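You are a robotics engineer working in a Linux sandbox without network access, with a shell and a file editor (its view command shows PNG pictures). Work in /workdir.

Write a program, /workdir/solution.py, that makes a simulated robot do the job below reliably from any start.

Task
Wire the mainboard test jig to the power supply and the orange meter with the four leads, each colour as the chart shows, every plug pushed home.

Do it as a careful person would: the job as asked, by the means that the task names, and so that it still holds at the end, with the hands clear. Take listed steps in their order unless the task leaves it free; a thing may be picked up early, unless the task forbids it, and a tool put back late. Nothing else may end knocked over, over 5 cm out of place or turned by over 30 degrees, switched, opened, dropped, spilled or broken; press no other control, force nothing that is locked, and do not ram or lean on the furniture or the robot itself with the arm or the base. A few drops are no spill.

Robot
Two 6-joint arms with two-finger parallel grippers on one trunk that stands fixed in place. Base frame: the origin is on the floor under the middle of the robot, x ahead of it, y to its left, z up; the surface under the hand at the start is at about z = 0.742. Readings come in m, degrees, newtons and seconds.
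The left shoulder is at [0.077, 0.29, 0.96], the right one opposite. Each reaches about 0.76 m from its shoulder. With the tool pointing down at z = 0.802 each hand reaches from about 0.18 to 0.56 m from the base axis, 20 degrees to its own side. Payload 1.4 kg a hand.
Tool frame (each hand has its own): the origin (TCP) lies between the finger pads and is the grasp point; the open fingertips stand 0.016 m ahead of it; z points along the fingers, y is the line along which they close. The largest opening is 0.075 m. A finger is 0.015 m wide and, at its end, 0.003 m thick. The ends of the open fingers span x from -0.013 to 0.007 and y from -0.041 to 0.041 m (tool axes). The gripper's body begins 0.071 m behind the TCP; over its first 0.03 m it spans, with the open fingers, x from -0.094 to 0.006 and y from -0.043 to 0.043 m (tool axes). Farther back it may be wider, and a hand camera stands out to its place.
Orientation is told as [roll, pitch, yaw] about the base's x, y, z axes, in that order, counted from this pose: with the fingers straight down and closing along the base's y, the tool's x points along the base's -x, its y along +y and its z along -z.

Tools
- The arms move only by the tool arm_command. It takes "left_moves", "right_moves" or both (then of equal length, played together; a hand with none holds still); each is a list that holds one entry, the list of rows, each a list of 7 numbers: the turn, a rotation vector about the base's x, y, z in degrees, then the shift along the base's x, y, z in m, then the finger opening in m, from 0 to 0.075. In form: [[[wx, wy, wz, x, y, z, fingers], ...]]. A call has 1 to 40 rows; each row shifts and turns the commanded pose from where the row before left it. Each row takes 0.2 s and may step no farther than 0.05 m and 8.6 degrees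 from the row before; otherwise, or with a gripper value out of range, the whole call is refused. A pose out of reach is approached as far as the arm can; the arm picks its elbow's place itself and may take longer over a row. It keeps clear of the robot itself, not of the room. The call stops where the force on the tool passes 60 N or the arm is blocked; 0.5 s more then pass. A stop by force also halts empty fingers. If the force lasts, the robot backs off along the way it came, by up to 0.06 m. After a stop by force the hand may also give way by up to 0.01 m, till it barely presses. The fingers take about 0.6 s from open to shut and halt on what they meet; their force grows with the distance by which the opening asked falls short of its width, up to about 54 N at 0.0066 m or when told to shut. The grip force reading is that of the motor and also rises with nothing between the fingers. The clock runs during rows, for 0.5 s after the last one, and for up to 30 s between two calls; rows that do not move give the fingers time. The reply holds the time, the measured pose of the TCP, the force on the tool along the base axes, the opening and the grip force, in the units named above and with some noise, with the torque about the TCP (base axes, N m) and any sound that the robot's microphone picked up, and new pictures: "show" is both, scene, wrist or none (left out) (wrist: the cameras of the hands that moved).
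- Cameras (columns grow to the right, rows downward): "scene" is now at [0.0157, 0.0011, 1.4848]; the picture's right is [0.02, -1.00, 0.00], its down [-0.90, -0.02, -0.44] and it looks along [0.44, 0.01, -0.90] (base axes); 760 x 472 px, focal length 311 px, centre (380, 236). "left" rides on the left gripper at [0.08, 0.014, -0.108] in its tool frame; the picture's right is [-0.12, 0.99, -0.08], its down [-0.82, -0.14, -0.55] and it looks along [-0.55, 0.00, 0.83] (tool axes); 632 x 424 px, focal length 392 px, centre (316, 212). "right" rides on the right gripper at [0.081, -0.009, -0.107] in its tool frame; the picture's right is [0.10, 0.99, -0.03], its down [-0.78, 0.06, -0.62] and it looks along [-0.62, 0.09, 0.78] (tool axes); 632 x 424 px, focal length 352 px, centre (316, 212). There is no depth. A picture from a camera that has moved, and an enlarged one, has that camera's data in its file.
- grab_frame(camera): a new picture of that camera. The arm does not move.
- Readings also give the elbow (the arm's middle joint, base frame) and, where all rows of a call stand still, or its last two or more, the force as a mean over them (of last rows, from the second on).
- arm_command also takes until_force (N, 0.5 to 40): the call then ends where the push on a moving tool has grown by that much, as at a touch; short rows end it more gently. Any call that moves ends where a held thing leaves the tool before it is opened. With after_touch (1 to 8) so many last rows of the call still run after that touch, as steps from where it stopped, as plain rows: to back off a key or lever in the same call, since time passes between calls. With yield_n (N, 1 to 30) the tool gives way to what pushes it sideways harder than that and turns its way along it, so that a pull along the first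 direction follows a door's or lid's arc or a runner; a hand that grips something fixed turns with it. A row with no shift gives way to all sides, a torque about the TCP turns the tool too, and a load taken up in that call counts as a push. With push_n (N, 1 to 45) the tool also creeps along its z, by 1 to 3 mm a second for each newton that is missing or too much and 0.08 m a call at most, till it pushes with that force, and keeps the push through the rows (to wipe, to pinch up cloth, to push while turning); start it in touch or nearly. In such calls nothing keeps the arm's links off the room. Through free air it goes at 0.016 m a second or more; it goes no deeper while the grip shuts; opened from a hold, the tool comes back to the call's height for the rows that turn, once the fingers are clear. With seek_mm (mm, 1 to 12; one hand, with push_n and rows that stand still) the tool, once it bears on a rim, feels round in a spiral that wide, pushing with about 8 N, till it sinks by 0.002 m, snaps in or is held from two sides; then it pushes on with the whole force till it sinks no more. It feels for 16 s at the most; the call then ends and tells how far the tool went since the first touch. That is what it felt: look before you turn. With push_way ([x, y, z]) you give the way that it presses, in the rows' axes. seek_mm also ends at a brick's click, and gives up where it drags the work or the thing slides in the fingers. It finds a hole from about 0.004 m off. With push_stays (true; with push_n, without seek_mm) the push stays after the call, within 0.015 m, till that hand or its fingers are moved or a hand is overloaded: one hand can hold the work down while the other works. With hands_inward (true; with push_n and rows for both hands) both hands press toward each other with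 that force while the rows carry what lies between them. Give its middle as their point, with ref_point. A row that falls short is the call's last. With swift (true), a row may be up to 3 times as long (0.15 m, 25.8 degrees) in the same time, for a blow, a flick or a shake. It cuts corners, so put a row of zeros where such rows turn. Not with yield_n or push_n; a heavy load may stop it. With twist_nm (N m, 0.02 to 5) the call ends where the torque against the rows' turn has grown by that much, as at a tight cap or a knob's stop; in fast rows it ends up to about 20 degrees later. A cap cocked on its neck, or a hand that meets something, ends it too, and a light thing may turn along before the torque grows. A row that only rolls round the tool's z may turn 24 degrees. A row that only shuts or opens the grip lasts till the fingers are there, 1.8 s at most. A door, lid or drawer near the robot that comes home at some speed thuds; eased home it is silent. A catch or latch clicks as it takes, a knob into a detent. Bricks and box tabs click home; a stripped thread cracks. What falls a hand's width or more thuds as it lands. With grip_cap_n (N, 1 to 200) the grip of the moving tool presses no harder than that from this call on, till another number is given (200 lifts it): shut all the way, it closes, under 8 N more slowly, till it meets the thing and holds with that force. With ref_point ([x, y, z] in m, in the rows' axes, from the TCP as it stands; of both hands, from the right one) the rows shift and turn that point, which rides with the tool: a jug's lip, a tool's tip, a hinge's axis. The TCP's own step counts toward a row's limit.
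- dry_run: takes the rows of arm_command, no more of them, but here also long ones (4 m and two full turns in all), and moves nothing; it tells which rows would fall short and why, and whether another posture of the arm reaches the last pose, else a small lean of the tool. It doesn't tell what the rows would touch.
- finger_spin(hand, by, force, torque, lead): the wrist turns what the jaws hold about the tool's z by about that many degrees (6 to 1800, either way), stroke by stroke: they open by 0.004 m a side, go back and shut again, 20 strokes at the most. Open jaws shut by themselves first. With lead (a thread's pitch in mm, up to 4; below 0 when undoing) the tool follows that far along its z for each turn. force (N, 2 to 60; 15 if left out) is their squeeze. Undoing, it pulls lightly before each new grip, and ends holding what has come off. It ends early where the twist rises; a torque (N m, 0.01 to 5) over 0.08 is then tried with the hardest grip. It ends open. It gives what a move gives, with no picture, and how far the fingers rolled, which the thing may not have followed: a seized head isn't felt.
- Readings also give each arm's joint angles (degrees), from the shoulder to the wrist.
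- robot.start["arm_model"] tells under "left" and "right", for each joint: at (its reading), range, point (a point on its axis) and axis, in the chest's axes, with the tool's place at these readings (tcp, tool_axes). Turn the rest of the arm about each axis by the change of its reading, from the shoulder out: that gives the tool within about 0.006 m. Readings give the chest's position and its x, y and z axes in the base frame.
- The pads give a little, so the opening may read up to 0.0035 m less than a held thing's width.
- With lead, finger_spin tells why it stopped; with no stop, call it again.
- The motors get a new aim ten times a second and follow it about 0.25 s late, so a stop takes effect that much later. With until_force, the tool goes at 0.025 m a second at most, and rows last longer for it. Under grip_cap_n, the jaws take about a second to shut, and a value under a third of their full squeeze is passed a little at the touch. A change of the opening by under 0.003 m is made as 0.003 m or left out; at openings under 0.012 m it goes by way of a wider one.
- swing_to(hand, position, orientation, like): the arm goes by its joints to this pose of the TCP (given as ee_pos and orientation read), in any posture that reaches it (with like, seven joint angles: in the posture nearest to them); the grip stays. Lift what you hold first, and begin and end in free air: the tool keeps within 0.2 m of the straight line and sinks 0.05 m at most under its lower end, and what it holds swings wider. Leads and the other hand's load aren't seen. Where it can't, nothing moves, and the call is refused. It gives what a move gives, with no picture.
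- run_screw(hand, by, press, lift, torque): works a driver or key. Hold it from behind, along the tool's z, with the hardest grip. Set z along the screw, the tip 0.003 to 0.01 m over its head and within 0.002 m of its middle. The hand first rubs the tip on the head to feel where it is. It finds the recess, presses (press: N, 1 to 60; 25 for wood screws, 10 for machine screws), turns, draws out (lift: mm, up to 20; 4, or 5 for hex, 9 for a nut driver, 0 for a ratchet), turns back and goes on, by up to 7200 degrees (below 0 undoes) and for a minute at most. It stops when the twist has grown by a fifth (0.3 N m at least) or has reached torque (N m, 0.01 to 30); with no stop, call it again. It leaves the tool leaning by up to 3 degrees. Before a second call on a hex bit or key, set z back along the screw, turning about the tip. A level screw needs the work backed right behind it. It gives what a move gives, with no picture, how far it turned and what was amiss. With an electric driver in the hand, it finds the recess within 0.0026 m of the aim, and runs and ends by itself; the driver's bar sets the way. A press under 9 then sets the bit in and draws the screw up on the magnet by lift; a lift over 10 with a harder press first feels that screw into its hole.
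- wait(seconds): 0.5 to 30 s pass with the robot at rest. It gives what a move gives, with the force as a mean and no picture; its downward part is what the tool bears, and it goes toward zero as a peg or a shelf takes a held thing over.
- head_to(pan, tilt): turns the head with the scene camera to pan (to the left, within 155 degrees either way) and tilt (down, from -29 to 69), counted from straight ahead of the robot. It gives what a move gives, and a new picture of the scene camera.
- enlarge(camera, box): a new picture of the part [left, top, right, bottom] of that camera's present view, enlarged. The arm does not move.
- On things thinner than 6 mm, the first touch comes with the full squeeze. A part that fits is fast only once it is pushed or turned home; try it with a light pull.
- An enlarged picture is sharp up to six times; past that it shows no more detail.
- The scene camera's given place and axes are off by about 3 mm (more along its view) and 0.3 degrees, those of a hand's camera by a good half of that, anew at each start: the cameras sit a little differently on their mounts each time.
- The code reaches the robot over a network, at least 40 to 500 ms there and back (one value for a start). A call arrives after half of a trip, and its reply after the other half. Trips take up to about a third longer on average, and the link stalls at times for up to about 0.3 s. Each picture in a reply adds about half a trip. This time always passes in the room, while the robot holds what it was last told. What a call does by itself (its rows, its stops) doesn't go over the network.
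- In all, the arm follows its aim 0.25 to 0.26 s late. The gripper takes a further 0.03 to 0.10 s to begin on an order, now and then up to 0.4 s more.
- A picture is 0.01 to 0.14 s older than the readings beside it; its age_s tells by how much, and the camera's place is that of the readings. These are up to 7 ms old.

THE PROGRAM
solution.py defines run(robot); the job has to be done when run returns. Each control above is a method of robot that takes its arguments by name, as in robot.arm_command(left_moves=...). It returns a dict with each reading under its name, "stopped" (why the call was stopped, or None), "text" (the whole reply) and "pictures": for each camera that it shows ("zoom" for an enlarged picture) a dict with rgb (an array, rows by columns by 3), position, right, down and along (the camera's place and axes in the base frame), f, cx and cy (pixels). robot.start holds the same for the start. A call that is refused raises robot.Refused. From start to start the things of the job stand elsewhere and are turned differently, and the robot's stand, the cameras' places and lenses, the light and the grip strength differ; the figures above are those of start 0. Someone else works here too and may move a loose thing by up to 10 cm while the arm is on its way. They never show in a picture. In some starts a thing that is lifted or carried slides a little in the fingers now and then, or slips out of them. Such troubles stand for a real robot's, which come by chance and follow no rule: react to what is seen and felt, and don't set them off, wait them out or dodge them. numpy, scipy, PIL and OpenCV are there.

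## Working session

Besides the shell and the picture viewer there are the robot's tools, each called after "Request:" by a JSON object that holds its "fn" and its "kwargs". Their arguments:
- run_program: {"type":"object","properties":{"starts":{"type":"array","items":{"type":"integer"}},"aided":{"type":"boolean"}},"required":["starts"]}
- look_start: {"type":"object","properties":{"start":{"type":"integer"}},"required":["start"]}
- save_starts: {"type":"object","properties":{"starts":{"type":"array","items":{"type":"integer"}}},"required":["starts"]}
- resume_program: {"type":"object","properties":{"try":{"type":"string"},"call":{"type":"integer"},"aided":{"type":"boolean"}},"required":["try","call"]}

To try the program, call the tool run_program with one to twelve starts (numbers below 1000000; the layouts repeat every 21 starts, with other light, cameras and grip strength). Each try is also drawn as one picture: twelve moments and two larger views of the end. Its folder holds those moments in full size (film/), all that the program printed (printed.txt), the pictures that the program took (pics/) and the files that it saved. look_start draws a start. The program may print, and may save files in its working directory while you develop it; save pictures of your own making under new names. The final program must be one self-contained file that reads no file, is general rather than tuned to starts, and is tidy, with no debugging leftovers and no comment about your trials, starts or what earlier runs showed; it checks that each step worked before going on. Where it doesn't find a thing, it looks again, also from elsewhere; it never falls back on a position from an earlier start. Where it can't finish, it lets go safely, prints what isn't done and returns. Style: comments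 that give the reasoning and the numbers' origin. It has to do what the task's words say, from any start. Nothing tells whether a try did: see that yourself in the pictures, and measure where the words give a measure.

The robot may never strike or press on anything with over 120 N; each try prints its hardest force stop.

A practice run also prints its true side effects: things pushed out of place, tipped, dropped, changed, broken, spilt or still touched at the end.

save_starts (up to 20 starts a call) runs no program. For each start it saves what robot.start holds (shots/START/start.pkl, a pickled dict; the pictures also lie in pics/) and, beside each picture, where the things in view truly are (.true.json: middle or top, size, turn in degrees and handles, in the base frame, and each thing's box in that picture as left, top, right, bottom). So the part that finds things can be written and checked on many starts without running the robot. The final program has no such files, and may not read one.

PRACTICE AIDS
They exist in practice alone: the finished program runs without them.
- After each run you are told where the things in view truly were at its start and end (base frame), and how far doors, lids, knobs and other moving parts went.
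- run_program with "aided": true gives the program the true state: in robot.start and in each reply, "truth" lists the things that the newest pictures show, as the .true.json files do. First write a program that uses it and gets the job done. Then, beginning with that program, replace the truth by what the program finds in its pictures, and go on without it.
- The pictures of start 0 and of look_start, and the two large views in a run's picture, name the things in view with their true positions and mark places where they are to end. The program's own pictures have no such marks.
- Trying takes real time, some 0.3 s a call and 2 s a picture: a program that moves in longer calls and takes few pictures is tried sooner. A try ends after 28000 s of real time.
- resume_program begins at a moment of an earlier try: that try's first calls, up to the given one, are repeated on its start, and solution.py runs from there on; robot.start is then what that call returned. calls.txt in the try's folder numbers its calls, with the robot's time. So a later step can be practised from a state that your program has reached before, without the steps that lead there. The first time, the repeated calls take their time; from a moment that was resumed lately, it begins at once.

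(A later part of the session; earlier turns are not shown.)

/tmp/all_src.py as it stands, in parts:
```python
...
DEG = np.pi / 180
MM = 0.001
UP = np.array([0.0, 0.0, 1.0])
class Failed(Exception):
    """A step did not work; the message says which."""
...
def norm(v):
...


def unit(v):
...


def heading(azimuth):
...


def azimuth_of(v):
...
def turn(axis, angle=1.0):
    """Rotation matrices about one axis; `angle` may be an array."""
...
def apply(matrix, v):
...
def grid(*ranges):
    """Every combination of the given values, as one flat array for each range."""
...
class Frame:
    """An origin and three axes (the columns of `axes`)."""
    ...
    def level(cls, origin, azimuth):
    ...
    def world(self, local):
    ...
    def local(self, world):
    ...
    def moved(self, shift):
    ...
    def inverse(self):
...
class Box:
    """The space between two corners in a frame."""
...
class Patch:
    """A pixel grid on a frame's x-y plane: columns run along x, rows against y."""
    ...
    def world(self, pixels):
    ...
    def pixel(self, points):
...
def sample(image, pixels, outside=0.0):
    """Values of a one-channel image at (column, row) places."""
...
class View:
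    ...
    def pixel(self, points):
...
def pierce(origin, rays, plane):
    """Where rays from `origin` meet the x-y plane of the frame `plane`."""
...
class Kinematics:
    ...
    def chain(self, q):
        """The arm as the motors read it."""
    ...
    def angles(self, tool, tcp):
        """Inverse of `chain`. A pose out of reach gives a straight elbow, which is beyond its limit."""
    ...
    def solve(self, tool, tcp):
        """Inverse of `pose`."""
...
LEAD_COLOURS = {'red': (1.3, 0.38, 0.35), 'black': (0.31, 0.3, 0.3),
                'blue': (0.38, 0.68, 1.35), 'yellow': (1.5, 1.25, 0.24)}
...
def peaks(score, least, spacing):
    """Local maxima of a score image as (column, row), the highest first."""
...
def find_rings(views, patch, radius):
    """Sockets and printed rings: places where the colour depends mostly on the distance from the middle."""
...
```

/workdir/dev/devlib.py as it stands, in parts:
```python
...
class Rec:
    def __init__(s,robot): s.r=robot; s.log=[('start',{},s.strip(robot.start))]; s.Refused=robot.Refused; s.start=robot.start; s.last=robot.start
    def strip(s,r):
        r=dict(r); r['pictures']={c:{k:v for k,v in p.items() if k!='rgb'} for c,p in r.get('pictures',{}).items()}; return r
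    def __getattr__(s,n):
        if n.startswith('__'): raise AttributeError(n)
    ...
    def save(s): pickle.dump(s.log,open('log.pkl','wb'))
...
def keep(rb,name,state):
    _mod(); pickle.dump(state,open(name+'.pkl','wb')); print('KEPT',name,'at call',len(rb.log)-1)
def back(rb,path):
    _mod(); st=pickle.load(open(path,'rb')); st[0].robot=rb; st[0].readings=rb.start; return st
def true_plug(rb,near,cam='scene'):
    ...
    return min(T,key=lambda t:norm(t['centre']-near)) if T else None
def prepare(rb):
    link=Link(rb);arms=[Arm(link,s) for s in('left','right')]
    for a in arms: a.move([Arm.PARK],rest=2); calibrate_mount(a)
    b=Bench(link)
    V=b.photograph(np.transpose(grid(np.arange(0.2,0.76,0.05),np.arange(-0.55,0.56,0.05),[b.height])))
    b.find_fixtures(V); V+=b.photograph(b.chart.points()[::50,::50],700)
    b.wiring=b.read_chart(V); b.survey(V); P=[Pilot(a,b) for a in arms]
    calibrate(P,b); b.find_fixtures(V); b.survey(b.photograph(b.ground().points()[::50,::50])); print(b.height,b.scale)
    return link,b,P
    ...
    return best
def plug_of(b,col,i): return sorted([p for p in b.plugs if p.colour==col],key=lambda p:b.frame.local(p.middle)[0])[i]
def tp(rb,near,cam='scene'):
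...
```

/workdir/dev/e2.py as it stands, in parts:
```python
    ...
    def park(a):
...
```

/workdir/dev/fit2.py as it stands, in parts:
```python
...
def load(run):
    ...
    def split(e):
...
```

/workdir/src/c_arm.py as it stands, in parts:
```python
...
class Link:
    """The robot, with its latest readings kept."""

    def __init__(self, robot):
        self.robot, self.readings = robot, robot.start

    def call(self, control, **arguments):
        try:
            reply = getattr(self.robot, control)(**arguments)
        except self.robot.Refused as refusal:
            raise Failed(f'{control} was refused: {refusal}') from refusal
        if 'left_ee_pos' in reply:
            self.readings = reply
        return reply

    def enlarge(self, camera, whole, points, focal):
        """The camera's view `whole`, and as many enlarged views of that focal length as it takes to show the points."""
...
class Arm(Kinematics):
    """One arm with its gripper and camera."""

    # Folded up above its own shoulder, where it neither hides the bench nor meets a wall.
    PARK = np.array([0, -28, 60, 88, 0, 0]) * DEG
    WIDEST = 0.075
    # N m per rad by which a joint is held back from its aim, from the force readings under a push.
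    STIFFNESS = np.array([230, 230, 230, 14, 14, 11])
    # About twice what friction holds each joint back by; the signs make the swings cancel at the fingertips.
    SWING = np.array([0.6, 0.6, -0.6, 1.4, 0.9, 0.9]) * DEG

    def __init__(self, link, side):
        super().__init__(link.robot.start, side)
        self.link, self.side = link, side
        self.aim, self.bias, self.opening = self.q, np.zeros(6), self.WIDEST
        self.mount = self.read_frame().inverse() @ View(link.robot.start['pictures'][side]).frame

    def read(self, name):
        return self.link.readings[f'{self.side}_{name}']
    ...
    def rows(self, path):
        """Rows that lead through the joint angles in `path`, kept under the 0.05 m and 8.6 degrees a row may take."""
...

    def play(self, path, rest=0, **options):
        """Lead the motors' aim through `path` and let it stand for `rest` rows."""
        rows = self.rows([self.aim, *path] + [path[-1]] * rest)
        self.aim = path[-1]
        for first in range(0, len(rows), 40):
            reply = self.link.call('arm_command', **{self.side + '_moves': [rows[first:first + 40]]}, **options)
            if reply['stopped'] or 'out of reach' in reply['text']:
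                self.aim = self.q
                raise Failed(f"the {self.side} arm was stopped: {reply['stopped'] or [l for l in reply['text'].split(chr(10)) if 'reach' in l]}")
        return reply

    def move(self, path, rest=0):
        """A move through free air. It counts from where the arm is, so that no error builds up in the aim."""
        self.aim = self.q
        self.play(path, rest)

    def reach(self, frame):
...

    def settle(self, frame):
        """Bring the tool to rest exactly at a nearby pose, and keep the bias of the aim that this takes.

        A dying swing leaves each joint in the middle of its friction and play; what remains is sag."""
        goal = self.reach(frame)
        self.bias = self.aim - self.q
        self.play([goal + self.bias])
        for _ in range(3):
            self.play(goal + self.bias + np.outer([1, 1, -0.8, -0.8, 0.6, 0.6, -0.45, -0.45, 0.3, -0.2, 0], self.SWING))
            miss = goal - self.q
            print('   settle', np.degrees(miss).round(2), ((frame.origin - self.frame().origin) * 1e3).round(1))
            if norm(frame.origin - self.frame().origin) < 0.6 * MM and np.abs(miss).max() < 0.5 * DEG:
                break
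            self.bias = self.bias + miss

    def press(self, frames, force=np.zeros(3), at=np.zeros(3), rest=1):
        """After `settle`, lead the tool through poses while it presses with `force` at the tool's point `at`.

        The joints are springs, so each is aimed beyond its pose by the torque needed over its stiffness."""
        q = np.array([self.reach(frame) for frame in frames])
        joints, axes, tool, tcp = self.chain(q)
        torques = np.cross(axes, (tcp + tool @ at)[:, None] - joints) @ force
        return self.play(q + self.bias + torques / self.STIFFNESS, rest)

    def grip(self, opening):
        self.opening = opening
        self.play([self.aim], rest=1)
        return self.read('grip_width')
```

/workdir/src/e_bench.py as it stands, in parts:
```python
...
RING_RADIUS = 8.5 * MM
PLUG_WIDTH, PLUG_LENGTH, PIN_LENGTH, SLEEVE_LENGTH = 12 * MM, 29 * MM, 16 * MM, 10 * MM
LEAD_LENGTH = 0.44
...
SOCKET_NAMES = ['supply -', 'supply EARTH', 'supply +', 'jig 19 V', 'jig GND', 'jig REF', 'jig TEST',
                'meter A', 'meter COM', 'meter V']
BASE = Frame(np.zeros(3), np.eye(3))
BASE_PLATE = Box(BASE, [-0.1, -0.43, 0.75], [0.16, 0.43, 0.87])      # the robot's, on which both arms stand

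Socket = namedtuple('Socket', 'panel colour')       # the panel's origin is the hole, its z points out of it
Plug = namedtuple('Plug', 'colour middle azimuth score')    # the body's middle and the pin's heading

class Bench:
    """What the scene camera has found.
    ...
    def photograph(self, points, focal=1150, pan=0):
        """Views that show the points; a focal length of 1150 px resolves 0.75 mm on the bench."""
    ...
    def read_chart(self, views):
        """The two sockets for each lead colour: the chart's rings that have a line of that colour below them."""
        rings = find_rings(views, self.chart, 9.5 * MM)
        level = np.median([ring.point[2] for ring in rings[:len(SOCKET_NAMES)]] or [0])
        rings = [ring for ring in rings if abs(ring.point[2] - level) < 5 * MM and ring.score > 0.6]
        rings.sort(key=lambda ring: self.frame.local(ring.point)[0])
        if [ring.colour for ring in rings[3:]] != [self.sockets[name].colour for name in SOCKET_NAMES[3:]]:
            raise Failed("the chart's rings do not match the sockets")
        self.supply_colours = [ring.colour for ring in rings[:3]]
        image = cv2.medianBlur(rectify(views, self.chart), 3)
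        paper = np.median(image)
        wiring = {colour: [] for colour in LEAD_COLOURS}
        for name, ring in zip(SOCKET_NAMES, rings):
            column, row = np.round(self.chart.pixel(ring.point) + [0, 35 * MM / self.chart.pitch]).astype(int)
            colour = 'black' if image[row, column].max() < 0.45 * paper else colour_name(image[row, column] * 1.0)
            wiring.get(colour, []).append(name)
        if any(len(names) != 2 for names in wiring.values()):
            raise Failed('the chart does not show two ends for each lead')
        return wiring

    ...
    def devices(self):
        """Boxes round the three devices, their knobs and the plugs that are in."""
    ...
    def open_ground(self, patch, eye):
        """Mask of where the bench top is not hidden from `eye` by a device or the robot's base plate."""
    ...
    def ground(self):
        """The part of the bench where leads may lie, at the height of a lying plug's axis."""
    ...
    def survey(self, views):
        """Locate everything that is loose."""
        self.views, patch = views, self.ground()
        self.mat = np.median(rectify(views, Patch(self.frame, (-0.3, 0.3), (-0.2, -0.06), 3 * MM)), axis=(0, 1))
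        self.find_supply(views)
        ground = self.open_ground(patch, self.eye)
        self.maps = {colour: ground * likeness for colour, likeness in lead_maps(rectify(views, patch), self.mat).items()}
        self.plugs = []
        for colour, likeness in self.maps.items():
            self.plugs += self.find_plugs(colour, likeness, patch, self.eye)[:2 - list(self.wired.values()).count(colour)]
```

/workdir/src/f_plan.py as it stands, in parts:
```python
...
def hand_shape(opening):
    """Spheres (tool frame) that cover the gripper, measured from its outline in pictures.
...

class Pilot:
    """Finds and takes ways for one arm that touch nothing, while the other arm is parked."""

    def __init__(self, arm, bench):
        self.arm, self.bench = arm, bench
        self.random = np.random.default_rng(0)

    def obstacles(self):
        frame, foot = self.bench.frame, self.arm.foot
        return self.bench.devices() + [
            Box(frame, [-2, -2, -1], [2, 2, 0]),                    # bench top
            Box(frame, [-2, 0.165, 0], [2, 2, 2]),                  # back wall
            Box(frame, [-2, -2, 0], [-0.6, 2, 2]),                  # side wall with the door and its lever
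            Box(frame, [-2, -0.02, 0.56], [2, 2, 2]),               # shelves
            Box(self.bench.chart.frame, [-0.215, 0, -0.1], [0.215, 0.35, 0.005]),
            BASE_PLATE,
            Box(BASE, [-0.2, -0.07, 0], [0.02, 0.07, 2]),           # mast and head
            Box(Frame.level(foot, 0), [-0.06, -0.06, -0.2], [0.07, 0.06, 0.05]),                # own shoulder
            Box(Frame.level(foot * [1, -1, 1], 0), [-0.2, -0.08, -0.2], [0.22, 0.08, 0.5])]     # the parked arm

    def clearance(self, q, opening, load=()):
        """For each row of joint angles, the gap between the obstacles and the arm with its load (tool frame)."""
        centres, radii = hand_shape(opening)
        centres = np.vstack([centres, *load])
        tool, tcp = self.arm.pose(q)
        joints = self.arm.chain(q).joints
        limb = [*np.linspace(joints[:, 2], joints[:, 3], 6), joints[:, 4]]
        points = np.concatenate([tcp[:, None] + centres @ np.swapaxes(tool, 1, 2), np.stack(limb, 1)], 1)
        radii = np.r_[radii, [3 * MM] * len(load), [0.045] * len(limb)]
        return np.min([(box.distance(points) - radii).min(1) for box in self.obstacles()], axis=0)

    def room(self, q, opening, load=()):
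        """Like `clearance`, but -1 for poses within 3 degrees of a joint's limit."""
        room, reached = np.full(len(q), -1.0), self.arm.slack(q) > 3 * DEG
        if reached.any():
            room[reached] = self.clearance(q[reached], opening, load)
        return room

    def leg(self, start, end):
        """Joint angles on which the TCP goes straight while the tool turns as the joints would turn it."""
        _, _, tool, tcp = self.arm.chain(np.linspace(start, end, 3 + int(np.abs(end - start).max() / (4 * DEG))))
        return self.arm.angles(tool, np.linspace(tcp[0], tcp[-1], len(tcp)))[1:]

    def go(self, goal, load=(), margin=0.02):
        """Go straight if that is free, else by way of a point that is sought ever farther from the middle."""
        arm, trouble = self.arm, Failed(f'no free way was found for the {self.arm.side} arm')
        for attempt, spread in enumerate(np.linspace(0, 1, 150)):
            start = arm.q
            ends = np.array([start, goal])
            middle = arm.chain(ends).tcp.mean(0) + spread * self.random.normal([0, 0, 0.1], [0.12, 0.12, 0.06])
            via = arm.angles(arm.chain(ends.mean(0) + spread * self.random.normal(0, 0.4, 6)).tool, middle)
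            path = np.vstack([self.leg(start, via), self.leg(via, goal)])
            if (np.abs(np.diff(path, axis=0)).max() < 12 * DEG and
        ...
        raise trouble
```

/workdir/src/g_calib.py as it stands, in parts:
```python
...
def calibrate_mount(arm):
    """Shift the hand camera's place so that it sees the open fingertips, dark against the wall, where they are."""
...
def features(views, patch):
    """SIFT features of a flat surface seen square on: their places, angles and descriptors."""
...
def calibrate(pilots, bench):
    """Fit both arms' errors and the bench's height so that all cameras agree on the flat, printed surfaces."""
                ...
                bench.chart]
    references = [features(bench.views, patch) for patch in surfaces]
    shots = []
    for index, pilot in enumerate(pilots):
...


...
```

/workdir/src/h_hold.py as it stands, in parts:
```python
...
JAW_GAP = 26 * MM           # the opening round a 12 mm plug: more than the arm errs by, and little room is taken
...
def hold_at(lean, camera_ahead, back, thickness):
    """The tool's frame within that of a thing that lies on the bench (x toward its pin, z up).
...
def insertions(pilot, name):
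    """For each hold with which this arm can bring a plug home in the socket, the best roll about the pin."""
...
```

View /workdir/view/a.png

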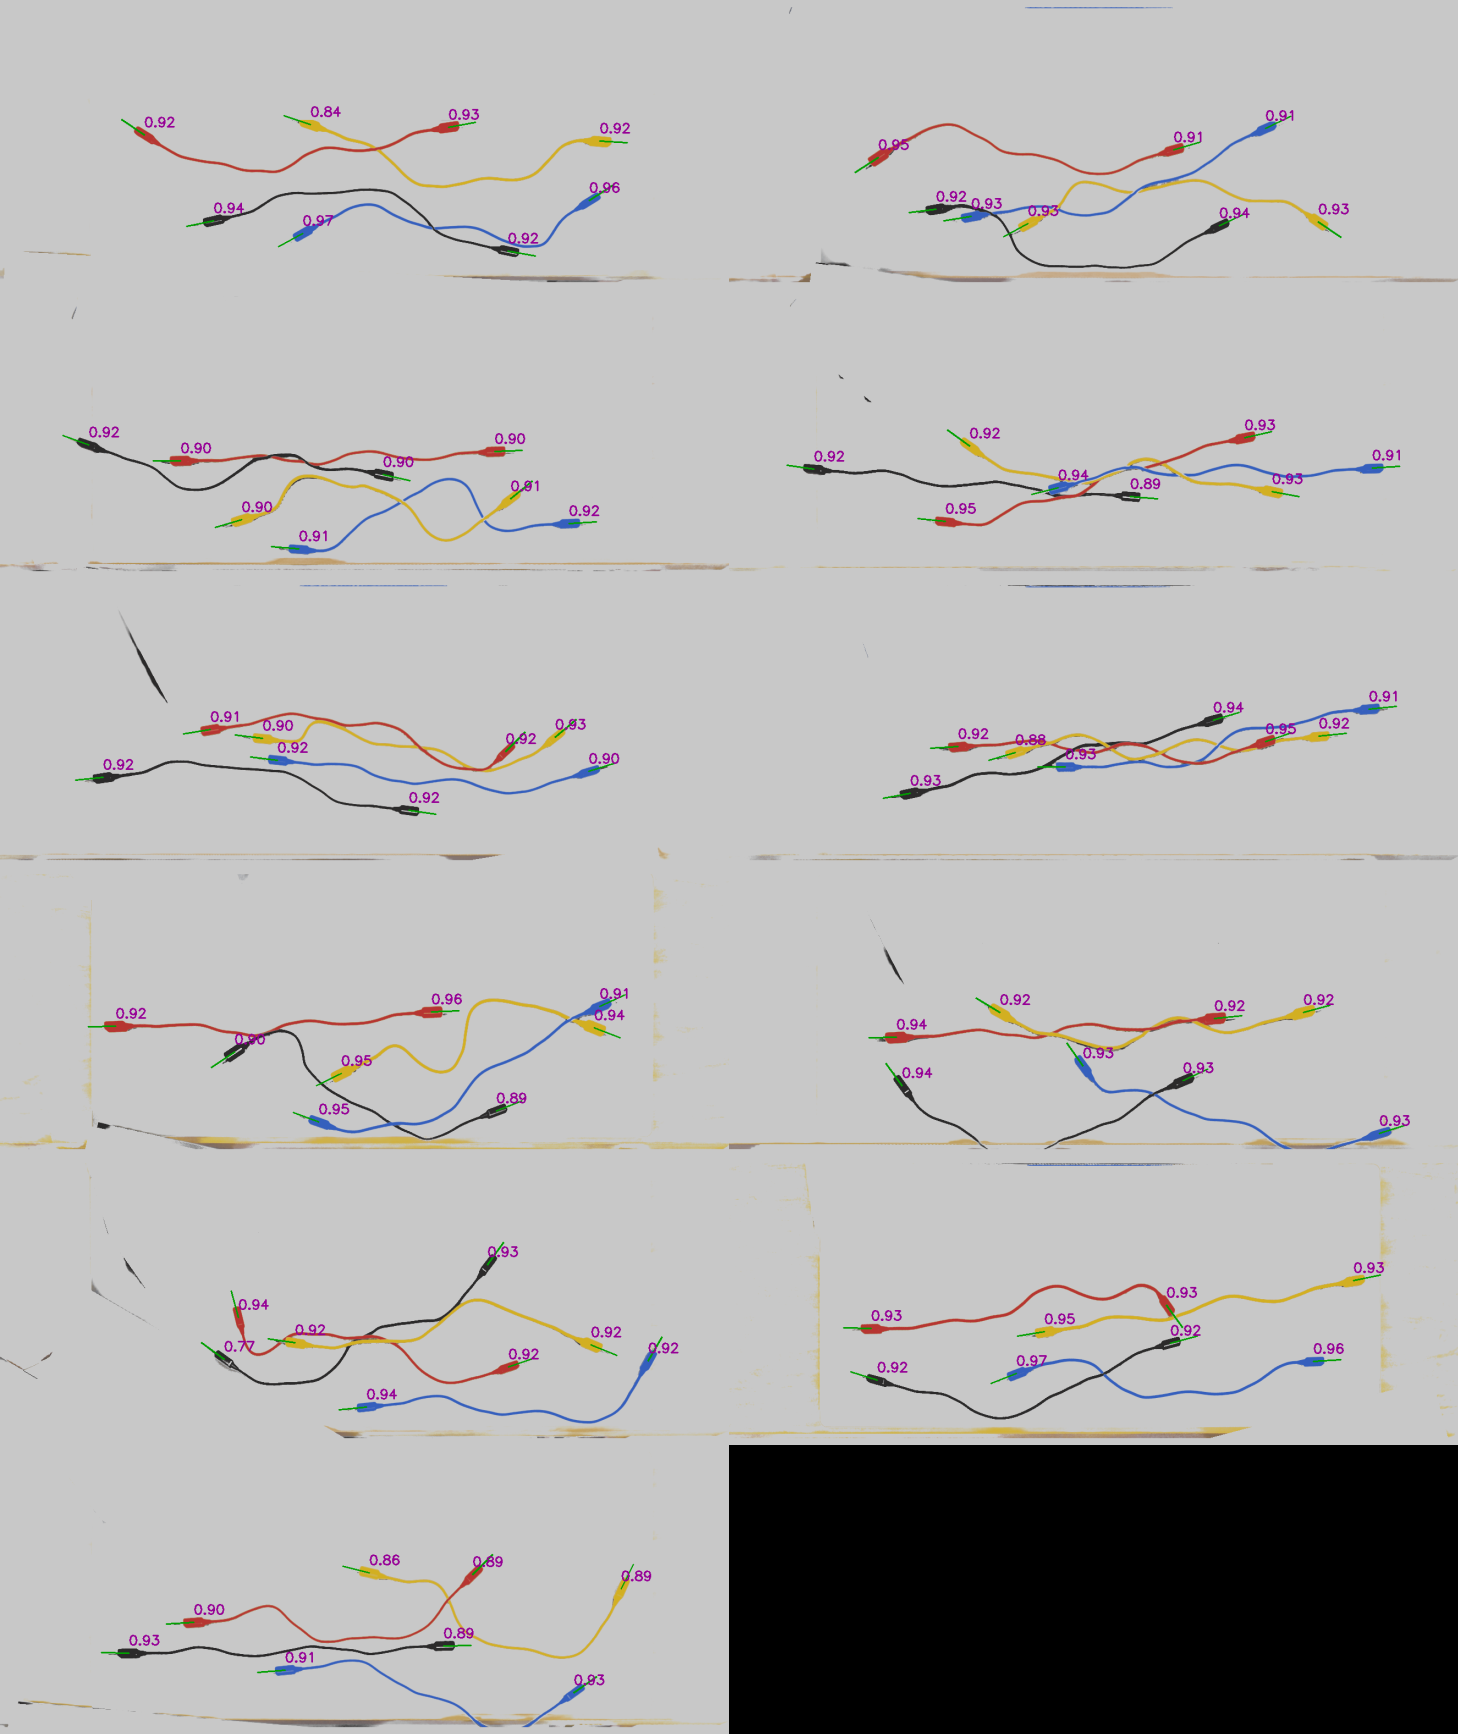

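```bash
cd /workdir && python3 - <<'E'
import re
s=open('src/c_arm.py').read()
s=s.replace("""    \"\"\"The robot, with its latest readings kept.\"\"\"

    def __init__(self, robot):
        self.robot, self.readings = robot, robot.start
""","""    \"\"\"The robot, with its latest readings kept and the snaps that it has heard counted.\"\"\"

    def __init__(self, robot):
        self.robot, self.readings, self.snaps = robot, robot.start, 0
""")
s=s.replace("""            self.readings = reply
        return reply
""","""            self.readings = reply
        self.snaps += 'snap' in str(reply.get('heard'))
        return reply
""")
s=s.replace("""    # About twice what friction holds each joint back by; the signs make the swings cancel at the fingertips.
    SWING = np.array([0.6, 0.6, -0.6, 1.4, 0.9, 0.9]) * DEG
""","")
a=s.index("    def settle(self, frame):"); b=s.index("    def press(")
s=s[:a]+'''    def approach(self, frames):
        """Step through poses on a line and learn the bias of the aim that makes up for sag and friction on it."""
        self.bias = self.aim - self.q
        for frame in frames:
            self.press([frame])
            self.bias = self.bias + 0.7 * (self.reach(frame) - self.q)      # not all of it: part of the miss is chance

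'''+s[b:]
s=s.replace("After `settle`,","After `approach`,")
s=s.replace("""{reply['stopped'] or [l for l in reply['text'].split(chr(10)) if 'reach' in l]}""","""{reply['stopped'] or 'out of reach'}""")
open('src/c_arm.py','w').write(s)

s=open('src/f_plan.py').read()
a=s.index("class Pilot:")
s=s[:a]+'''class Pilot:
    """Finds and takes ways for one arm that touch nothing, while the other arm is parked."""

    def __init__(self, arm, bench):
        self.arm, self.bench = arm, bench
        self.random = np.random.default_rng(0)
        self.hold, self.colour = None, None         # of the lead in the fingers

    def obstacles(self):
        frame, foot = self.bench.frame, self.arm.foot
        return self.bench.devices() + [
            Box(frame, [-2, -2, -1], [2, 2, 0]),                    # bench top
            Box(frame, [-2, 0.165, 0], [2, 2, 2]),                  # back wall
            Box(frame, [-2, -2, 0], [-0.6, 2, 2]),                  # side wall with the door and its lever
            Box(frame, [-2, -0.02, 0.56], [2, 2, 2]),               # shelves
            Box(self.bench.chart.frame, [-0.215, 0, -0.1], [0.215, 0.35, 0.005]),
            BASE_PLATE,
            Box(BASE, [-0.2, -0.07, 0], [0.02, 0.07, 2]),           # mast and head
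            Box(Frame.level(foot, 0), [-0.06, -0.06, -0.2], [0.07, 0.06, 0.05]),                # own shoulder
            Box(Frame.level(foot * [1, -1, 1], 0), [-0.2, -0.08, -0.2], [0.22, 0.08, 0.5])]     # the parked arm

    def clearance(self, q, opening):
        """For each row of joint angles, the gap between the obstacles and the arm with what it holds.

        If the held lead's other end is in, the lead's slack counts as a gap too."""
        centres, radii = hand_shape(opening)
        if self.hold:
            centres = np.vstack([centres, self.hold.local([PLUG_LENGTH / 2 + PIN_LENGTH, 0, 0])])
            radii = np.r_[radii, 2 * MM]
        tool, tcp = self.arm.pose(q)
        joints = self.arm.chain(q).joints
        limb = [*np.linspace(joints[:, 2], joints[:, 3], 6), joints[:, 4]]
        points = np.concatenate([tcp[:, None] + centres @ np.swapaxes(tool, 1, 2), np.stack(limb, 1)], 1)
        radii = np.r_[radii, [0.045] * len(limb)]
        gaps = [(box.distance(points) - radii).min(1) for box in self.obstacles()]
        return np.min(gaps + [self.bench.slack(self.colour, tcp)], axis=0)

    def room(self, q, opening):
        """Like `clearance`, but -1 for poses within 3 degrees of a joint's limit."""
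        room, reached = np.full(len(q), -1.0), self.arm.slack(q) > 3 * DEG
        if reached.any():
            room[reached] = self.clearance(q[reached], opening)
        return room

    def leg(self, start, end):
        """Joint angles on which the TCP goes straight while the tool turns as the joints would turn it."""
        _, _, tool, tcp = self.arm.chain(np.linspace(start, end, 3 + int(np.abs(end - start).max() / (4 * DEG))))
        return self.arm.angles(tool, np.linspace(tcp[0], tcp[-1], len(tcp)))[1:]

    def go(self, goal, margin=0.02):
        """Go straight if that is free, else by way of a point that is sought ever farther from the middle."""
        arm, start = self.arm, self.arm.q
        ends = np.array([start, goal])
        margin = min(margin, self.clearance(ends, arm.opening).min() - MM)
        for spread in np.linspace(0, 1, 150):
            middle = arm.chain(ends).tcp.mean(0) + spread * self.random.normal([0, 0, 0.1], [0.12, 0.12, 0.06])
            via = arm.angles(arm.chain(ends.mean(0) + spread * self.random.normal(0, 0.4, 6)).tool, middle)
            path = np.vstack([self.leg(start, via), self.leg(via, goal)])
            if (np.abs(np.diff(path, axis=0)).max() < 12 * DEG and
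                    arm.slack(path).min() > min(0, arm.slack(start) - DEG) and
                    self.clearance(path, arm.opening).min() > margin):
                return arm.move(path)
        raise Failed(f'no free way was found for the {arm.side} arm')


'''
open('src/f_plan.py','w').write(s)
s=open('src/c_arm.py').read()
s=s.replace("def move(self, path, rest=0):","def move(self, path):").replace("        self.play(path, rest)\n","        self.play(path)\n")
s=s.replace("def play(self, path, rest=0, **options):","def play(self, path):").replace(" and let it stand for `rest` rows.",", and let it stand there for a row.").replace("self.rows([self.aim, *path] + [path[-1]] * rest)","self.rows([self.aim, *path, path[-1]])").replace(", **options)",")")
s=s.replace("at=np.zeros(3), rest=1):","at=np.zeros(3)):").replace("return self.play(q + self.bias + torques / self.STIFFNESS, rest)","self.play(q + self.bias + torques / self.STIFFNESS)").replace("self.play([self.aim], rest=1)","self.play([self.aim])")
s=s.replace("""or 'out of reach'}")
        return reply
""","""or 'out of reach'}")
""")
open('src/c_arm.py','w').write(s)

s=open('src/e_bench.py').read()
s=s.rstrip('\n')+'''

    def slack(self, colour, points):
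        """By how much a lead's loose end could go farther than the points from a socket that its other end is in."""
        slack = np.ones(len(points))
        for name in self.wired:
            if self.wired[name] == colour:
                slack = self.scale * LEAD_LENGTH - norm(points - self.sockets[name].panel.world(0.04 * UP))
        return slack

    def crowding(self, colour, middles, azimuths, width):
        """The area (mm2) of cables and plugs where the fingers would land round things of that colour and width."""
        along, across = grid(np.arange(-22, 17, 2) * MM, np.arange(-18, 19, 2) * MM)
        offsets = np.c_[along, across, 0 * along] @ np.swapaxes(turn(UP, azimuths), -1, -2)
        pixels = self.ground().pixel(middles[..., None, :] + offsets)
        beside = np.abs(across) > width / 2 + 4 * MM
        return 4 * np.any([(sample(likeness, pixels) > 0.6) & (beside | (other != colour))
                           for other, likeness in self.maps.items()], axis=0).sum(-1)

    def free_ground(self, colour, points):
        """How far the points lie from the other leads and from where the mat ends or is hidden."""
        patch = self.ground()
        free = self.open_ground(patch, self.eye) & (MAT.distance(self.frame.local(patch.points())) < 0)
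        for other, likeness in self.maps.items():
            free &= (likeness < 0.6) | (other == colour)
        return sample(ndimage.distance_transform_edt(free), patch.pixel(points)) * patch.pitch


'''
s=s.replace("""
Socket = namedtuple""","""MAT = Box(BASE, [-0.41, -0.25, -1], [0.41, -0.03, 1])       # its part in front of the devices, in the bench's frame

Socket = namedtuple""")
open('src/e_bench.py','w').write(s)
E
cat >> src/h_hold.py <<'E'
def can_take(pilot, hold, middles, azimuths):
    """Which of these lying plugs the hand can come down on with that hold."""
    axes = turn(UP, azimuths)
    poses = [pilot.arm.solve(axes @ hold.axes, middles + axes @ hold.origin + height * UP) for height in (6 * MM, HOVER)]
    return np.min([pilot.room(q, JAW_GAP) for q in poses], axis=0) > 0


E
sed -i 's/^JAW_GAP = .*/&\nHOVER = 0.06                # the height from which the hand comes straight down, and to which it lifts/' src/h_hold.py
cat > src/i_skill.py <<'E'
# ---------------------------------------------------------------- handling

def descend(pilot, grasp):
    """Set the fingertips on the bench, which fixes the height of a grip."""
    arm = pilot.arm
    pilot.go(arm.reach(grasp.moved(HOVER * UP)))
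    arm.approach([grasp.moved(height * MM * UP) for height in (35, 20, 10)])
    arm.press([grasp.moved(4 * MM * UP), grasp], -2 * UP)
    print('  touch', ((arm.frame().origin - grasp.origin) * 1e3).round(1), arm.read('wrist_force'))


def pick(pilot, plug, hold, widths):
    """Take a lead with that hold, if the fingers shut on something of a width between `widths`."""
    arm, grasp = pilot.arm, Frame.level(plug.middle, plug.azimuth) @ hold
    arm.opening = JAW_GAP
    descend(pilot, grasp)
    width = arm.grip(0)
    print('  grip', width, ((arm.frame().origin - grasp.origin) * 1e3).round(1), arm.read('wrist_force'))
    if widths[0] < width < widths[1]:
        pilot.hold, pilot.colour = hold, plug.colour
    else:
        arm.grip(JAW_GAP)
    arm.press([grasp.moved(share * HOVER * UP) for share in (0.1, 0.3, 0.6, 1)])
    if not pilot.hold:
        raise Failed(f'the fingers shut on {width / MM:.1f} mm and not on the {plug.colour} lead')


def lay_down(pilot, place):
    """Lay the held plug on the bench in the pose `place`."""
    grasp = place @ pilot.hold
    descend(pilot, grasp.moved(3 * MM * UP))
    pilot.hold = pilot.colour = None
    pilot.arm.grip(JAW_GAP)
    pilot.arm.press([grasp.moved(share * HOVER * UP) for share in (0.2, 0.5, 1)])


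def sight_socket(insertion, name):
    """The socket's hole as the hand camera sees it, from a pose as near to the insertion's as shows it well."""
    pilot = insertion.pilot
    arm, bench, socket = pilot.arm, pilot.bench, pilot.bench.sockets[name]
    turns = pilot.random.normal(0, 1, (3000, 3)) * pilot.random.uniform(0, 0.9, (3000, 1))
    tool = Rotation.from_rotvec(turns).as_matrix() @ (insertion.pin @ insertion.hold).axes
    # 21 degrees off the tool's axis and 8 to one side, the view passes both the picture's edge and the held plug.
    aside = pilot.random.choice([-8, 8], len(tool)) * DEG
    sight = turn([0, 1, 0], -21 * DEG) @ turn([1, 0, 0], aside) @ UP
    distance = pilot.random.uniform(0.16, 0.26, len(tool))
    q = arm.solve(tool, socket.panel.origin - apply(tool, arm.mount.origin * [1, 0, 1] + distance[:, None] * sight))
    squareness = -apply(tool, sight) @ socket.panel.axes[:, 2]
    cost = norm(turns) + 2 * distance + 10 * np.maximum(0.45 - squareness, 0) - 0.5 * squareness
    cost += 100 * np.maximum(0.012 - pilot.room(q, PLUG_WIDTH), 0)
    patch = Patch(socket.panel, (-0.02, 0.02), (-0.02, 0.02), 0.4 * MM)
    for _ in range(2):
        best = cost.argmin()
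        pilot.go(q[best])
        views = arm.look(socket.panel.origin, 1200)
        for ring in find_rings(views, patch, bench.scale * RING_RADIUS):
            miss, ray = ring.point - socket.panel.origin, unit(ring.point - views[0].frame.origin)
            print('  ring', ring.colour, round(ring.score, 2), (miss * 1e3).round(1), ((miss - ray * (miss @ ray)) * 1e3).round(1))
            if ring.colour == socket.colour and ring.score > 0.45 and norm(miss) < 12 * MM:
                return ring.point - ray * (miss @ ray)      # along the ray the picture tells nothing
        cost[aside == aside[best]] += 1
    return None


class Pin:
    """The pin of a held plug at its socket.

    Its tip's place is counted in mm from the hole as seen: inward, across the fingers, and the way the fingers point."""

    def __init__(self, insertion, hole, loose):
        self.pilot, self.arm, self.loose = insertion.pilot, insertion.pilot.arm, loose
        self.tip = insertion.hold.local([self.pilot.bench.scale * (PLUG_LENGTH / 2 + PIN_LENGTH), 0, 0])
        self.tool = (insertion.pin @ insertion.hold).axes
        inward = insertion.pin.axes[:, 0]
        across = unit(np.cross(self.tool[:, 2], inward))
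        self.hole = Frame(hole, np.transpose([inward, across, np.cross(inward, across)]))
        self.snaps, self.surface = self.arm.link.snaps, 0

    def pose(self, place, roll=0):
        axes = turn(self.hole.axes[:, 0], roll * DEG) @ self.tool
        return Frame(self.hole.world(np.multiply(place, MM)) - axes @ self.tip, axes)

    def place(self):
        return self.hole.local(self.arm.frame().world(self.tip)) / MM

    def press(self, place, inward=0, downward=0, rolls=(0,)):
        force = inward * self.hole.axes[:, 0] - downward * UP
        self.arm.press([self.pose(place, roll) for roll in rolls], force, self.tip)
        print('    press', np.round(place, 1), inward, round(downward, 1), self.place().round(1), (np.array(self.arm.read('wrist_force')) @ self.hole.axes).round(0))
        return self.place()

    def snapped(self):
        return self.arm.link.snaps > self.snaps

    def sweep(self, lane):
        """Slide the tip over the panel, lightly enough to leave the supply in place; True if the hole catches it.

        The tip slides the way the fingers point, which drives a caught pin in rather than out."""
        self.arm.approach([self.pose([depth, lane, -6]) for depth in (-11, -7)])
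        for depth in range(-4, 13, 2):
            self.surface = self.press([depth, lane, -6])[0]
            if depth - self.surface > 2.5:
                break
        aim, trail = np.array([self.surface, lane, -6]), []
        while aim[2] < 13:
            place = self.press(aim, 2.5)
            trail.append([place[0], aim[2] - place[2]])
            sunk, held_back = trail[-1] - np.median(trail[:-2] or trail, axis=0)
            if sunk > 1.2 and held_back > 2.5:
                return True
            aim += [0, 0.5 * (lane - place[1]), 2]
        return False

    def push(self):
        """Push ever harder, twisting to and fro, until the plug snaps in or it is plain that it will not."""
        place, weight = self.place(), 0.8 * self.loose
        mouth = place[1:]
        for force in range(5, 36, 2):
            place = self.press([place[0], *mouth], force, weight * (force - 3), (3, 6, 6, 0, -6, -6, 0))
            depth = place[0] - self.surface - 0.25 * force
            if self.snapped() or (force > 14 and depth < 3) or depth > 30:
                break
            if depth > 17:
                weight *= 1.2
        return self.press([place[0] - 0.15 * force, *mouth], 1.5)[0] - self.surface

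    def regrip(self):
        """Take the plug farther back, in case the fingers are what has met the panel."""
        place = self.place()
        self.arm.grip(PLUG_WIDTH + 6 * MM)
        self.tip = self.tip + 4 * MM * self.hole.axes[:, 0] @ self.tool
        self.press(place)
        self.arm.grip(0)

    def let_go(self):
        self.arm.grip(PLUG_WIDTH + 6 * MM)
        self.pilot.hold = self.pilot.colour = None
        hand = self.arm.frame()
        path = self.arm.solve(hand.axes, hand.world(np.outer([5, 12, 20, 30, 45, 60, 80, 100], -MM * UP)))
        self.arm.move(path[:max(1, np.argmin(np.r_[self.arm.slack(path), 0] > 0))])

    def insert(self):
        """True if the plug went home; False if it is left in the socket short of that."""
        self.pilot.go(self.arm.reach(self.pose([-17, 0, -6])))
        for lane in (0, 2.2, -2.2, 4.4, -4.4):      # a hole catches from about 1.7 mm off
            if self.sweep(lane) and (self.push() > 6 or self.snapped()):
                break
            self.press([-15, *self.place()[1:]])
        else:
            raise Failed('the pin did not find the hole')
        for _ in range(2):
            if not self.snapped():
                self.regrip()
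                self.push()
        self.let_go()
        return self.snapped()


E
cat > src/j_job.py <<'E'
# ---------------------------------------------------------------- the job

PLUG_READS, CABLE_READS = (9 * MM, 13 * MM), (0.4 * MM, 5 * MM)       # the finger openings that go with a good grip


class Job:
    def __init__(self, robot):
        self.link = Link(robot)
        self.bench = Bench(self.link)
        self.pilots = [Pilot(Arm(self.link, side), self.bench) for side in ('left', 'right')]
        self.random = np.random.default_rng(0)
        self.wiring, self.tries = {}, dict.fromkeys(SOCKET_NAMES, 0)

    def look(self, points, focal, understand):
        """Take pictures of the points until they are understood, with the head turned another way each time."""
        for pan in (0, 20, -20):
            try:
                return understand(self.bench.photograph(points, focal, pan))
            except Failed as trouble:
                print(f'Looking again: {trouble}.')
        raise Failed('the pictures could not be made sense of')

    def prepare(self):
        bench = self.bench
        for pilot in self.pilots:
            pilot.arm.move([Arm.PARK])
            calibrate_mount(pilot.arm)
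        ahead = np.transpose(grid(np.arange(0.2, 0.76, 0.05), np.arange(-0.55, 0.56, 0.05), [bench.height]))
        self.look(ahead, 1150, bench.find_fixtures)
        self.wiring = self.look(bench.chart.points()[::50, ::50], 700, bench.read_chart)
        self.survey()
        calibrate(self.pilots, bench)
        self.look([bench.sockets[name].panel.origin for name in SOCKET_NAMES[3:]], 1150, bench.find_fixtures)

    def survey(self):
        self.look(self.bench.ground().points()[::50, ::50], 1150, self.bench.survey)

    def across(self, point):
        return self.bench.frame.local(point)[..., 0]

    def open_sockets(self):
        """Supply and meter first, then the jig from the outside in, so that no finished lead arches over the next."""
        return sorted((name for name in self.wiring if name not in self.bench.wired),
                      key=lambda name: (self.tries[name] // 4, 'jig' in name,
                                        -abs(self.across(self.bench.sockets[name].panel.origin))))

    def ends(self, name):
        """The lead's loose plugs, that for this socket first, and the lead's other socket."""
        colour, sockets = self.wiring[name], self.bench.sockets
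        other = next(other for other in self.wiring if self.wiring[other] == colour and other != name)
        way = sockets[other].panel.origin - sockets[name].panel.origin
        return sorted((plug for plug in self.bench.plugs if plug.colour == colour), key=lambda plug: plug.middle @ way), other

    def draw_aside(self, pilot, trailing, socket):
        """Pull the held lead toward its own side of the bench until its trailing plug lies in front of its socket.

        Leads for the two sides that still crossed would hook into each other when their jig ends go in."""
        arm, bench = pilot.arm, self.bench
        x = self.across(bench.sockets[socket].panel.origin)
        wanted = bench.frame.world([1.2 * x, -0.13, 0])
        places = self.random.uniform([0.1, -0.24, 0.06], [0.6, -0.02, 0.22], (1500, 3)) * [np.sign(x), 1, 1]
        hands, turns = bench.frame.world(places), self.random.normal(0, 0.7, len(places))
        q = arm.solve(turn(UP, turns) @ arm.frame().axes, hands)
        back = (trailing.middle - hands) * [1, 1, 0]
        span = np.sqrt((bench.scale * 0.48) ** 2 - places[:, 2] ** 2)
        rests = trailing.middle - unit(back) * np.maximum(norm(back) - span, 0)[:, None]
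        cost = norm(rests - wanted) + 0.2 * places[:, 2] + 0.01 * np.abs(turns) + 0.05 * norm(hands - arm.frame().origin)
        cost += 3 * np.maximum(0.035 - bench.free_ground(pilot.colour, rests), 0)
        cost += 100 * np.maximum(0.03 - pilot.room(q, PLUG_WIDTH), 0)
        print('  aside', places[cost.argmin()], bench.frame.local(rests[cost.argmin()]), cost.min())
        pilot.go(q[cost.argmin()])

    def resting_place(self, pilot, hold, plug, options=()):
        """A free pose near the plug's own in which this hold can lay it, and one of the insertions' take it again."""
        bench = self.bench
        places = self.random.uniform(MAT.low, MAT.high, (4000, 3))
        places[:, 2] = bench.frame.local(plug.middle)[2]
        middles, turns = bench.frame.world(places), self.random.normal(0, 0.9, len(places))
        azimuths, shifts = plug.azimuth + turns, middles - plug.middle
        # A plug that is led pin first draws its cable straight behind it, and then stays as it is laid.
        cost = 6 * norm(shifts - 0.05 * heading(azimuths)) + 0.4 * np.abs(turns)
        cost += 60 * np.maximum(0.04 - bench.free_ground(plug.colour, middles), 0)
        cost += 100 * np.maximum(0.03 - bench.slack(plug.colour, middles), 0)
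        for some in np.argsort(cost)[:1500].reshape(-1, 50):
            some = some[can_take(pilot, hold, middles[some], azimuths[some])]
            for spring in (0, -20 * DEG, 20 * DEG) if options else ():
                some = some[np.any([can_take(option.pilot, option.hold, middles[some], azimuths[some] + spring)
                                    for option in options], axis=0)]
            if len(some):
                return cost[some[0]], Frame.level(middles[some[0]], azimuths[some[0]])
        return np.inf, None

    def grips(self, plug):
        """Ways to take hold of a lead's end, as (cost, the plug as if its cable were straight, how far behind it)."""
        bench, patch = self.bench, self.bench.ground()
        likeness = bench.maps[plug.colour]
        grips = [(bench.crowding(plug.colour, plug.middle, plug.azimuth, PLUG_WIDTH) / 30, plug, 0)] if plug.score else []
        points = patch.world(peaks(cv2.GaussianBlur(likeness, (0, 0), 2), 0.4, 3))
        for point in points[np.abs(norm(points - plug.middle) - 0.11) < 0.075]:
            azimuths = azimuth_of(plug.middle - point) + np.arange(-60, 61, 5) * DEG
            line = sample(likeness, patch.pixel(point + np.linspace(-12, 12, 13)[:, None, None] * MM * heading(azimuths)))
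            azimuth, back = azimuths[line.mean(0).argmax()], norm(plug.middle - point)
            if line.mean(0).max() > 0.8:
                grips.append((1 + 15 * back + bench.crowding(plug.colour, point, azimuth, 4 * MM) / 30,
                              plug._replace(middle=point + back * heading(azimuth), azimuth=azimuth), back))
        return grips

    def lay_ready(self, plug, options):
        """Move a plug that cannot be taken for its socket as it lies, by its body or else by its cable."""
        ways = [(cost + 0.01 * lean + 0.3 * self.random.random(), pilot, end, back,
                 hold_at(sign * lean * DEG, camera_ahead, back, self.bench.scale * PLUG_WIDTH))
                for cost, end, back in self.grips(plug) for pilot in self.pilots for camera_ahead in (True, False)
                for sign, lean in ((1, 0), (1, 25), (-1, 25))]
        plans = []
        for cost, pilot, end, back, hold in sorted(ways, key=lambda way: way[0]):
            if len(plans) < 6 and can_take(pilot, hold, end.middle, [end.azimuth])[0]:
                more, place = self.resting_place(pilot, hold, end, options)
                plans.append((cost + more, pilot, end, back, hold, place))
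        cost, pilot, end, back, hold, place = min(plans, key=lambda plan: plan[0], default=[None] * 6)
        if not place:
            raise Failed(f'no way was found to lay the {plug.colour} plug ready')
        print('  stage', pilot.arm.side, round(cost, 2), back, self.bench.frame.local([end.middle, place.origin])[:, :2].ravel(), round(end.azimuth / DEG), round(azimuth_of(place.axes[:, 0]) / DEG))
        pick(pilot, end, hold, CABLE_READS if back else PLUG_READS)
        lay_down(pilot, place)

    def work_on(self, name):
        """Plug this socket, or else bring its plug nearer to that."""
        bench, colour = self.bench, self.wiring[name]
        (plug, *trailing), other = self.ends(name)
        options = sorted((option for pilot in self.pilots for option in insertions(pilot, name)), key=lambda o: o.cost)
        if not options:
            raise Failed(f'neither arm reaches {name}')
        fitting = [option for option in options if option.cost < options[0].cost + 1 + 0.5 * self.tries[name] and
                   can_take(option.pilot, option.hold, plug.middle, [plug.azimuth])[0]]
        crowding = bench.crowding(colour, plug.middle, plug.azimuth, PLUG_WIDTH)
        print(name, colour, bench.frame.local(plug.middle)[:2], round(plug.azimuth / DEG), 'crowd', crowding, [(o.pilot.arm.side, round(o.cost, 1), o.hold.axes[0].round(2)) for o in fitting[:1]])
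        if not (fitting and plug.score) or crowding > 20 * self.tries[name]:
            return self.lay_ready(plug, [option for option in options if option.cost < options[0].cost + 1])
        insertion, pilot = fitting[0], fitting[0].pilot
        pick(pilot, plug, insertion.hold, PLUG_READS)
        if trailing and 'jig' in other:
            self.draw_aside(pilot, trailing[0], other)
        hole = sight_socket(insertion, name)
        if hole is None and 'supply' in name and self.tries[name] % 2:
            raise Failed(f'{name} was not seen where it had been')
        if Pin(insertion, bench.sockets[name].panel.origin if hole is None else hole, 'supply' in name).insert():
            bench.wired[name] = colour

    def clear_away(self):
        """Lay down whatever is held, and park."""
        for pilot in self.pilots:
            if pilot.hold and pilot.arm.grip(0) > CABLE_READS[0]:
                held = pilot.arm.frame() @ pilot.hold.inverse()
                below = pierce(held.origin, UP, self.bench.ground().frame)
                plug = Plug(pilot.colour, below, azimuth_of(held.axes[:, 1]) - 90 * DEG, 1)
                lay_down(pilot, self.resting_place(pilot, pilot.hold, plug)[1])
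            pilot.hold = pilot.colour = None
            if np.abs(pilot.arm.q - Arm.PARK).max() > 10 * DEG:
                pilot.go(Arm.PARK)

    def step(self):
        name = self.open_sockets()[0]
        self.tries[name] += 1
        try:
            self.work_on(name)
        except Failed as trouble:
            print(f'{name}: {trouble}.')
        self.clear_away()
        self.survey()


E
python3 - <<'E'
s=open('/workdir/src/e_bench.py').read()
s=s.replace('''"""The two sockets for each lead colour: the chart's rings that have a line of that colour below them."""''','''"""The lead colour for each socket that gets one: the colour of the line below its ring on the chart."""''')
s=s.replace("        wiring = {colour: [] for colour in LEAD_COLOURS}\n","        wiring = {}\n")
s=s.replace("""            wiring.get(colour, []).append(name)
        if any(len(names) != 2 for names in wiring.values()):""","""            if colour in LEAD_COLOURS:
                wiring[name] = colour
        if sorted(wiring.values()) != sorted(2 * list(LEAD_COLOURS)):""")
s=s.replace("self.views, patch = views, self.ground()","patch = self.ground()")
open('/workdir/src/e_bench.py','w').write(s)
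s=open('/workdir/src/g_calib.py').read()
s=s.replace("""    references = [features(bench.views, patch) for patch in surfaces]
""","""    views = bench.photograph(np.vstack([patch.points()[::20, ::20].reshape(-1, 3) for patch in surfaces]))
    references = [features(views, patch) for patch in surfaces]
""")
open('/workdir/src/g_calib.py','w').write(s)
s=open('/workdir/dev/devlib.py').read()
a=s.index('def prepare(rb)'); b=s.index('def plug_of')
s=s[:a]+s[b:]
s=s.replace("st=pickle.load(open(path,'rb')); st[0].robot=rb; st[0].readings=rb.start; return st","st=pickle.load(open(path,'rb')); st.link.robot=rb; st.link.readings=rb.start; return st")
s=s.replace("""            return r
        return f""","""            if r.get('heard') or r.get('stopped'): print('  [%d] heard'%(len(s.log)-1+s.base),r.get('heard'),'stopped',r.get('stopped'))
            if 'out of reach' in r.get('text',''): print([l for l in r['text'].split(chr(10)) if 'reach' in l])
            return r
        return f""").replace("s.last=robot.start","s.last=robot.start; s.base=0").replace("len(rb.log)-1)","len(rb.log)-1+rb.base,'t',round(rb.last.get('time',0)),'cpu',round(time.process_time()))")
open('/workdir/dev/devlib.py','w').write(s)
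E
cat > dev/d6.py <<'E'
RESUME=None
STEPS=20
def run(robot):
    rb=Rec(robot)
    try:
        if RESUME: job=back(rb,RESUME[0]); rb.base=RESUME[1]
        else:
            job=Job(rb); job.prepare(); job.survey(); keep(rb,'s0',job)
        for i in range(STEPS):
            if not job.open_sockets(): break
            job.step(); keep(rb,'s%d'%sum(job.tries.values()),job)
        print('OPEN',job.open_sockets())
    finally:
        rb.save(); print(' '*3000)
E
bash mk.sh d6
```

```text
(no output)
```

Request:
{"fn": "run_program", "kwargs": {"starts": [3]}}

```text
start 3: the program ran to its end; ended at 929 s after 495 calls; force stops 0; side effects: none; picture: runs/029_start3/film.png
truly, at the start (base frame, m): red patch lead middle [0.358, -0.001, 0.744]; red banana plug middle [0.31, 0.224, 0.745], turned -7.0 degrees; red banana plug middle [0.417, -0.227, 0.745], turned 9.0 degrees; yellow patch lead middle [0.37, -0.036, 0.744]; yellow banana plug middle [0.421, 0.184, 0.745], turned -37.0 degrees; yellow banana plug middle [0.335, -0.264, 0.745], turned -14.0 degrees; black patch lead middle [0.364, 0.175, 0.742]; black banana plug middle [0.392, 0.41, 0.745], turned -7.0 degrees; black banana plug middle [0.336, -0.059, 0.745], turned -7.0 degrees; blue patch lead middle [0.368, -0.174, 0.744]; blue banana plug middle [0.35, 0.06, 0.749], turned 12.0 degrees; blue banana plug middle [0.366, -0.41, 0.745], turned 0.0 degrees; orange meter middle [0.532, -0.305, 0.757], turned -92.0 degrees; small power supply middle [0.543, 0.281, 0.8], turned -132.0 degrees
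truly, at the end (base frame, m): red patch lead middle [0.499, 0.204, 0.776]; red banana plug middle [0.467, 0.305, 0.771], turned -132.0 degrees; red banana plug middle [0.5, 0.086, 0.774], turned -116.0 degrees; yellow patch lead middle [0.475, -0.259, 0.788]; yellow banana plug middle [0.494, -0.112, 0.774], turned -132.0 degrees; yellow banana plug middle [0.479, -0.328, 0.778], turned -97.0 degrees; black patch lead middle [0.477, 0.204, 0.779]; black banana plug middle [0.513, 0.354, 0.771], turned -132.0 degrees; black banana plug middle [0.499, 0.029, 0.774], turned -123.0 degrees; blue patch lead middle [0.497, -0.152, 0.809]; blue banana plug middle [0.496, -0.056, 0.774], turned -153.0 degrees; blue banana plug middle [0.479, -0.302, 0.778], turned -111.0 degrees; door lever middle [0.132, 0.645, 1.02], turned to -0.0 degrees (shut 0.0, open 40.0)
truly, parts that move: door lever turns from 0 (shut) to 40 (open) degrees: -0 at the start, -0 to -0 on the way, -0 at the end
```

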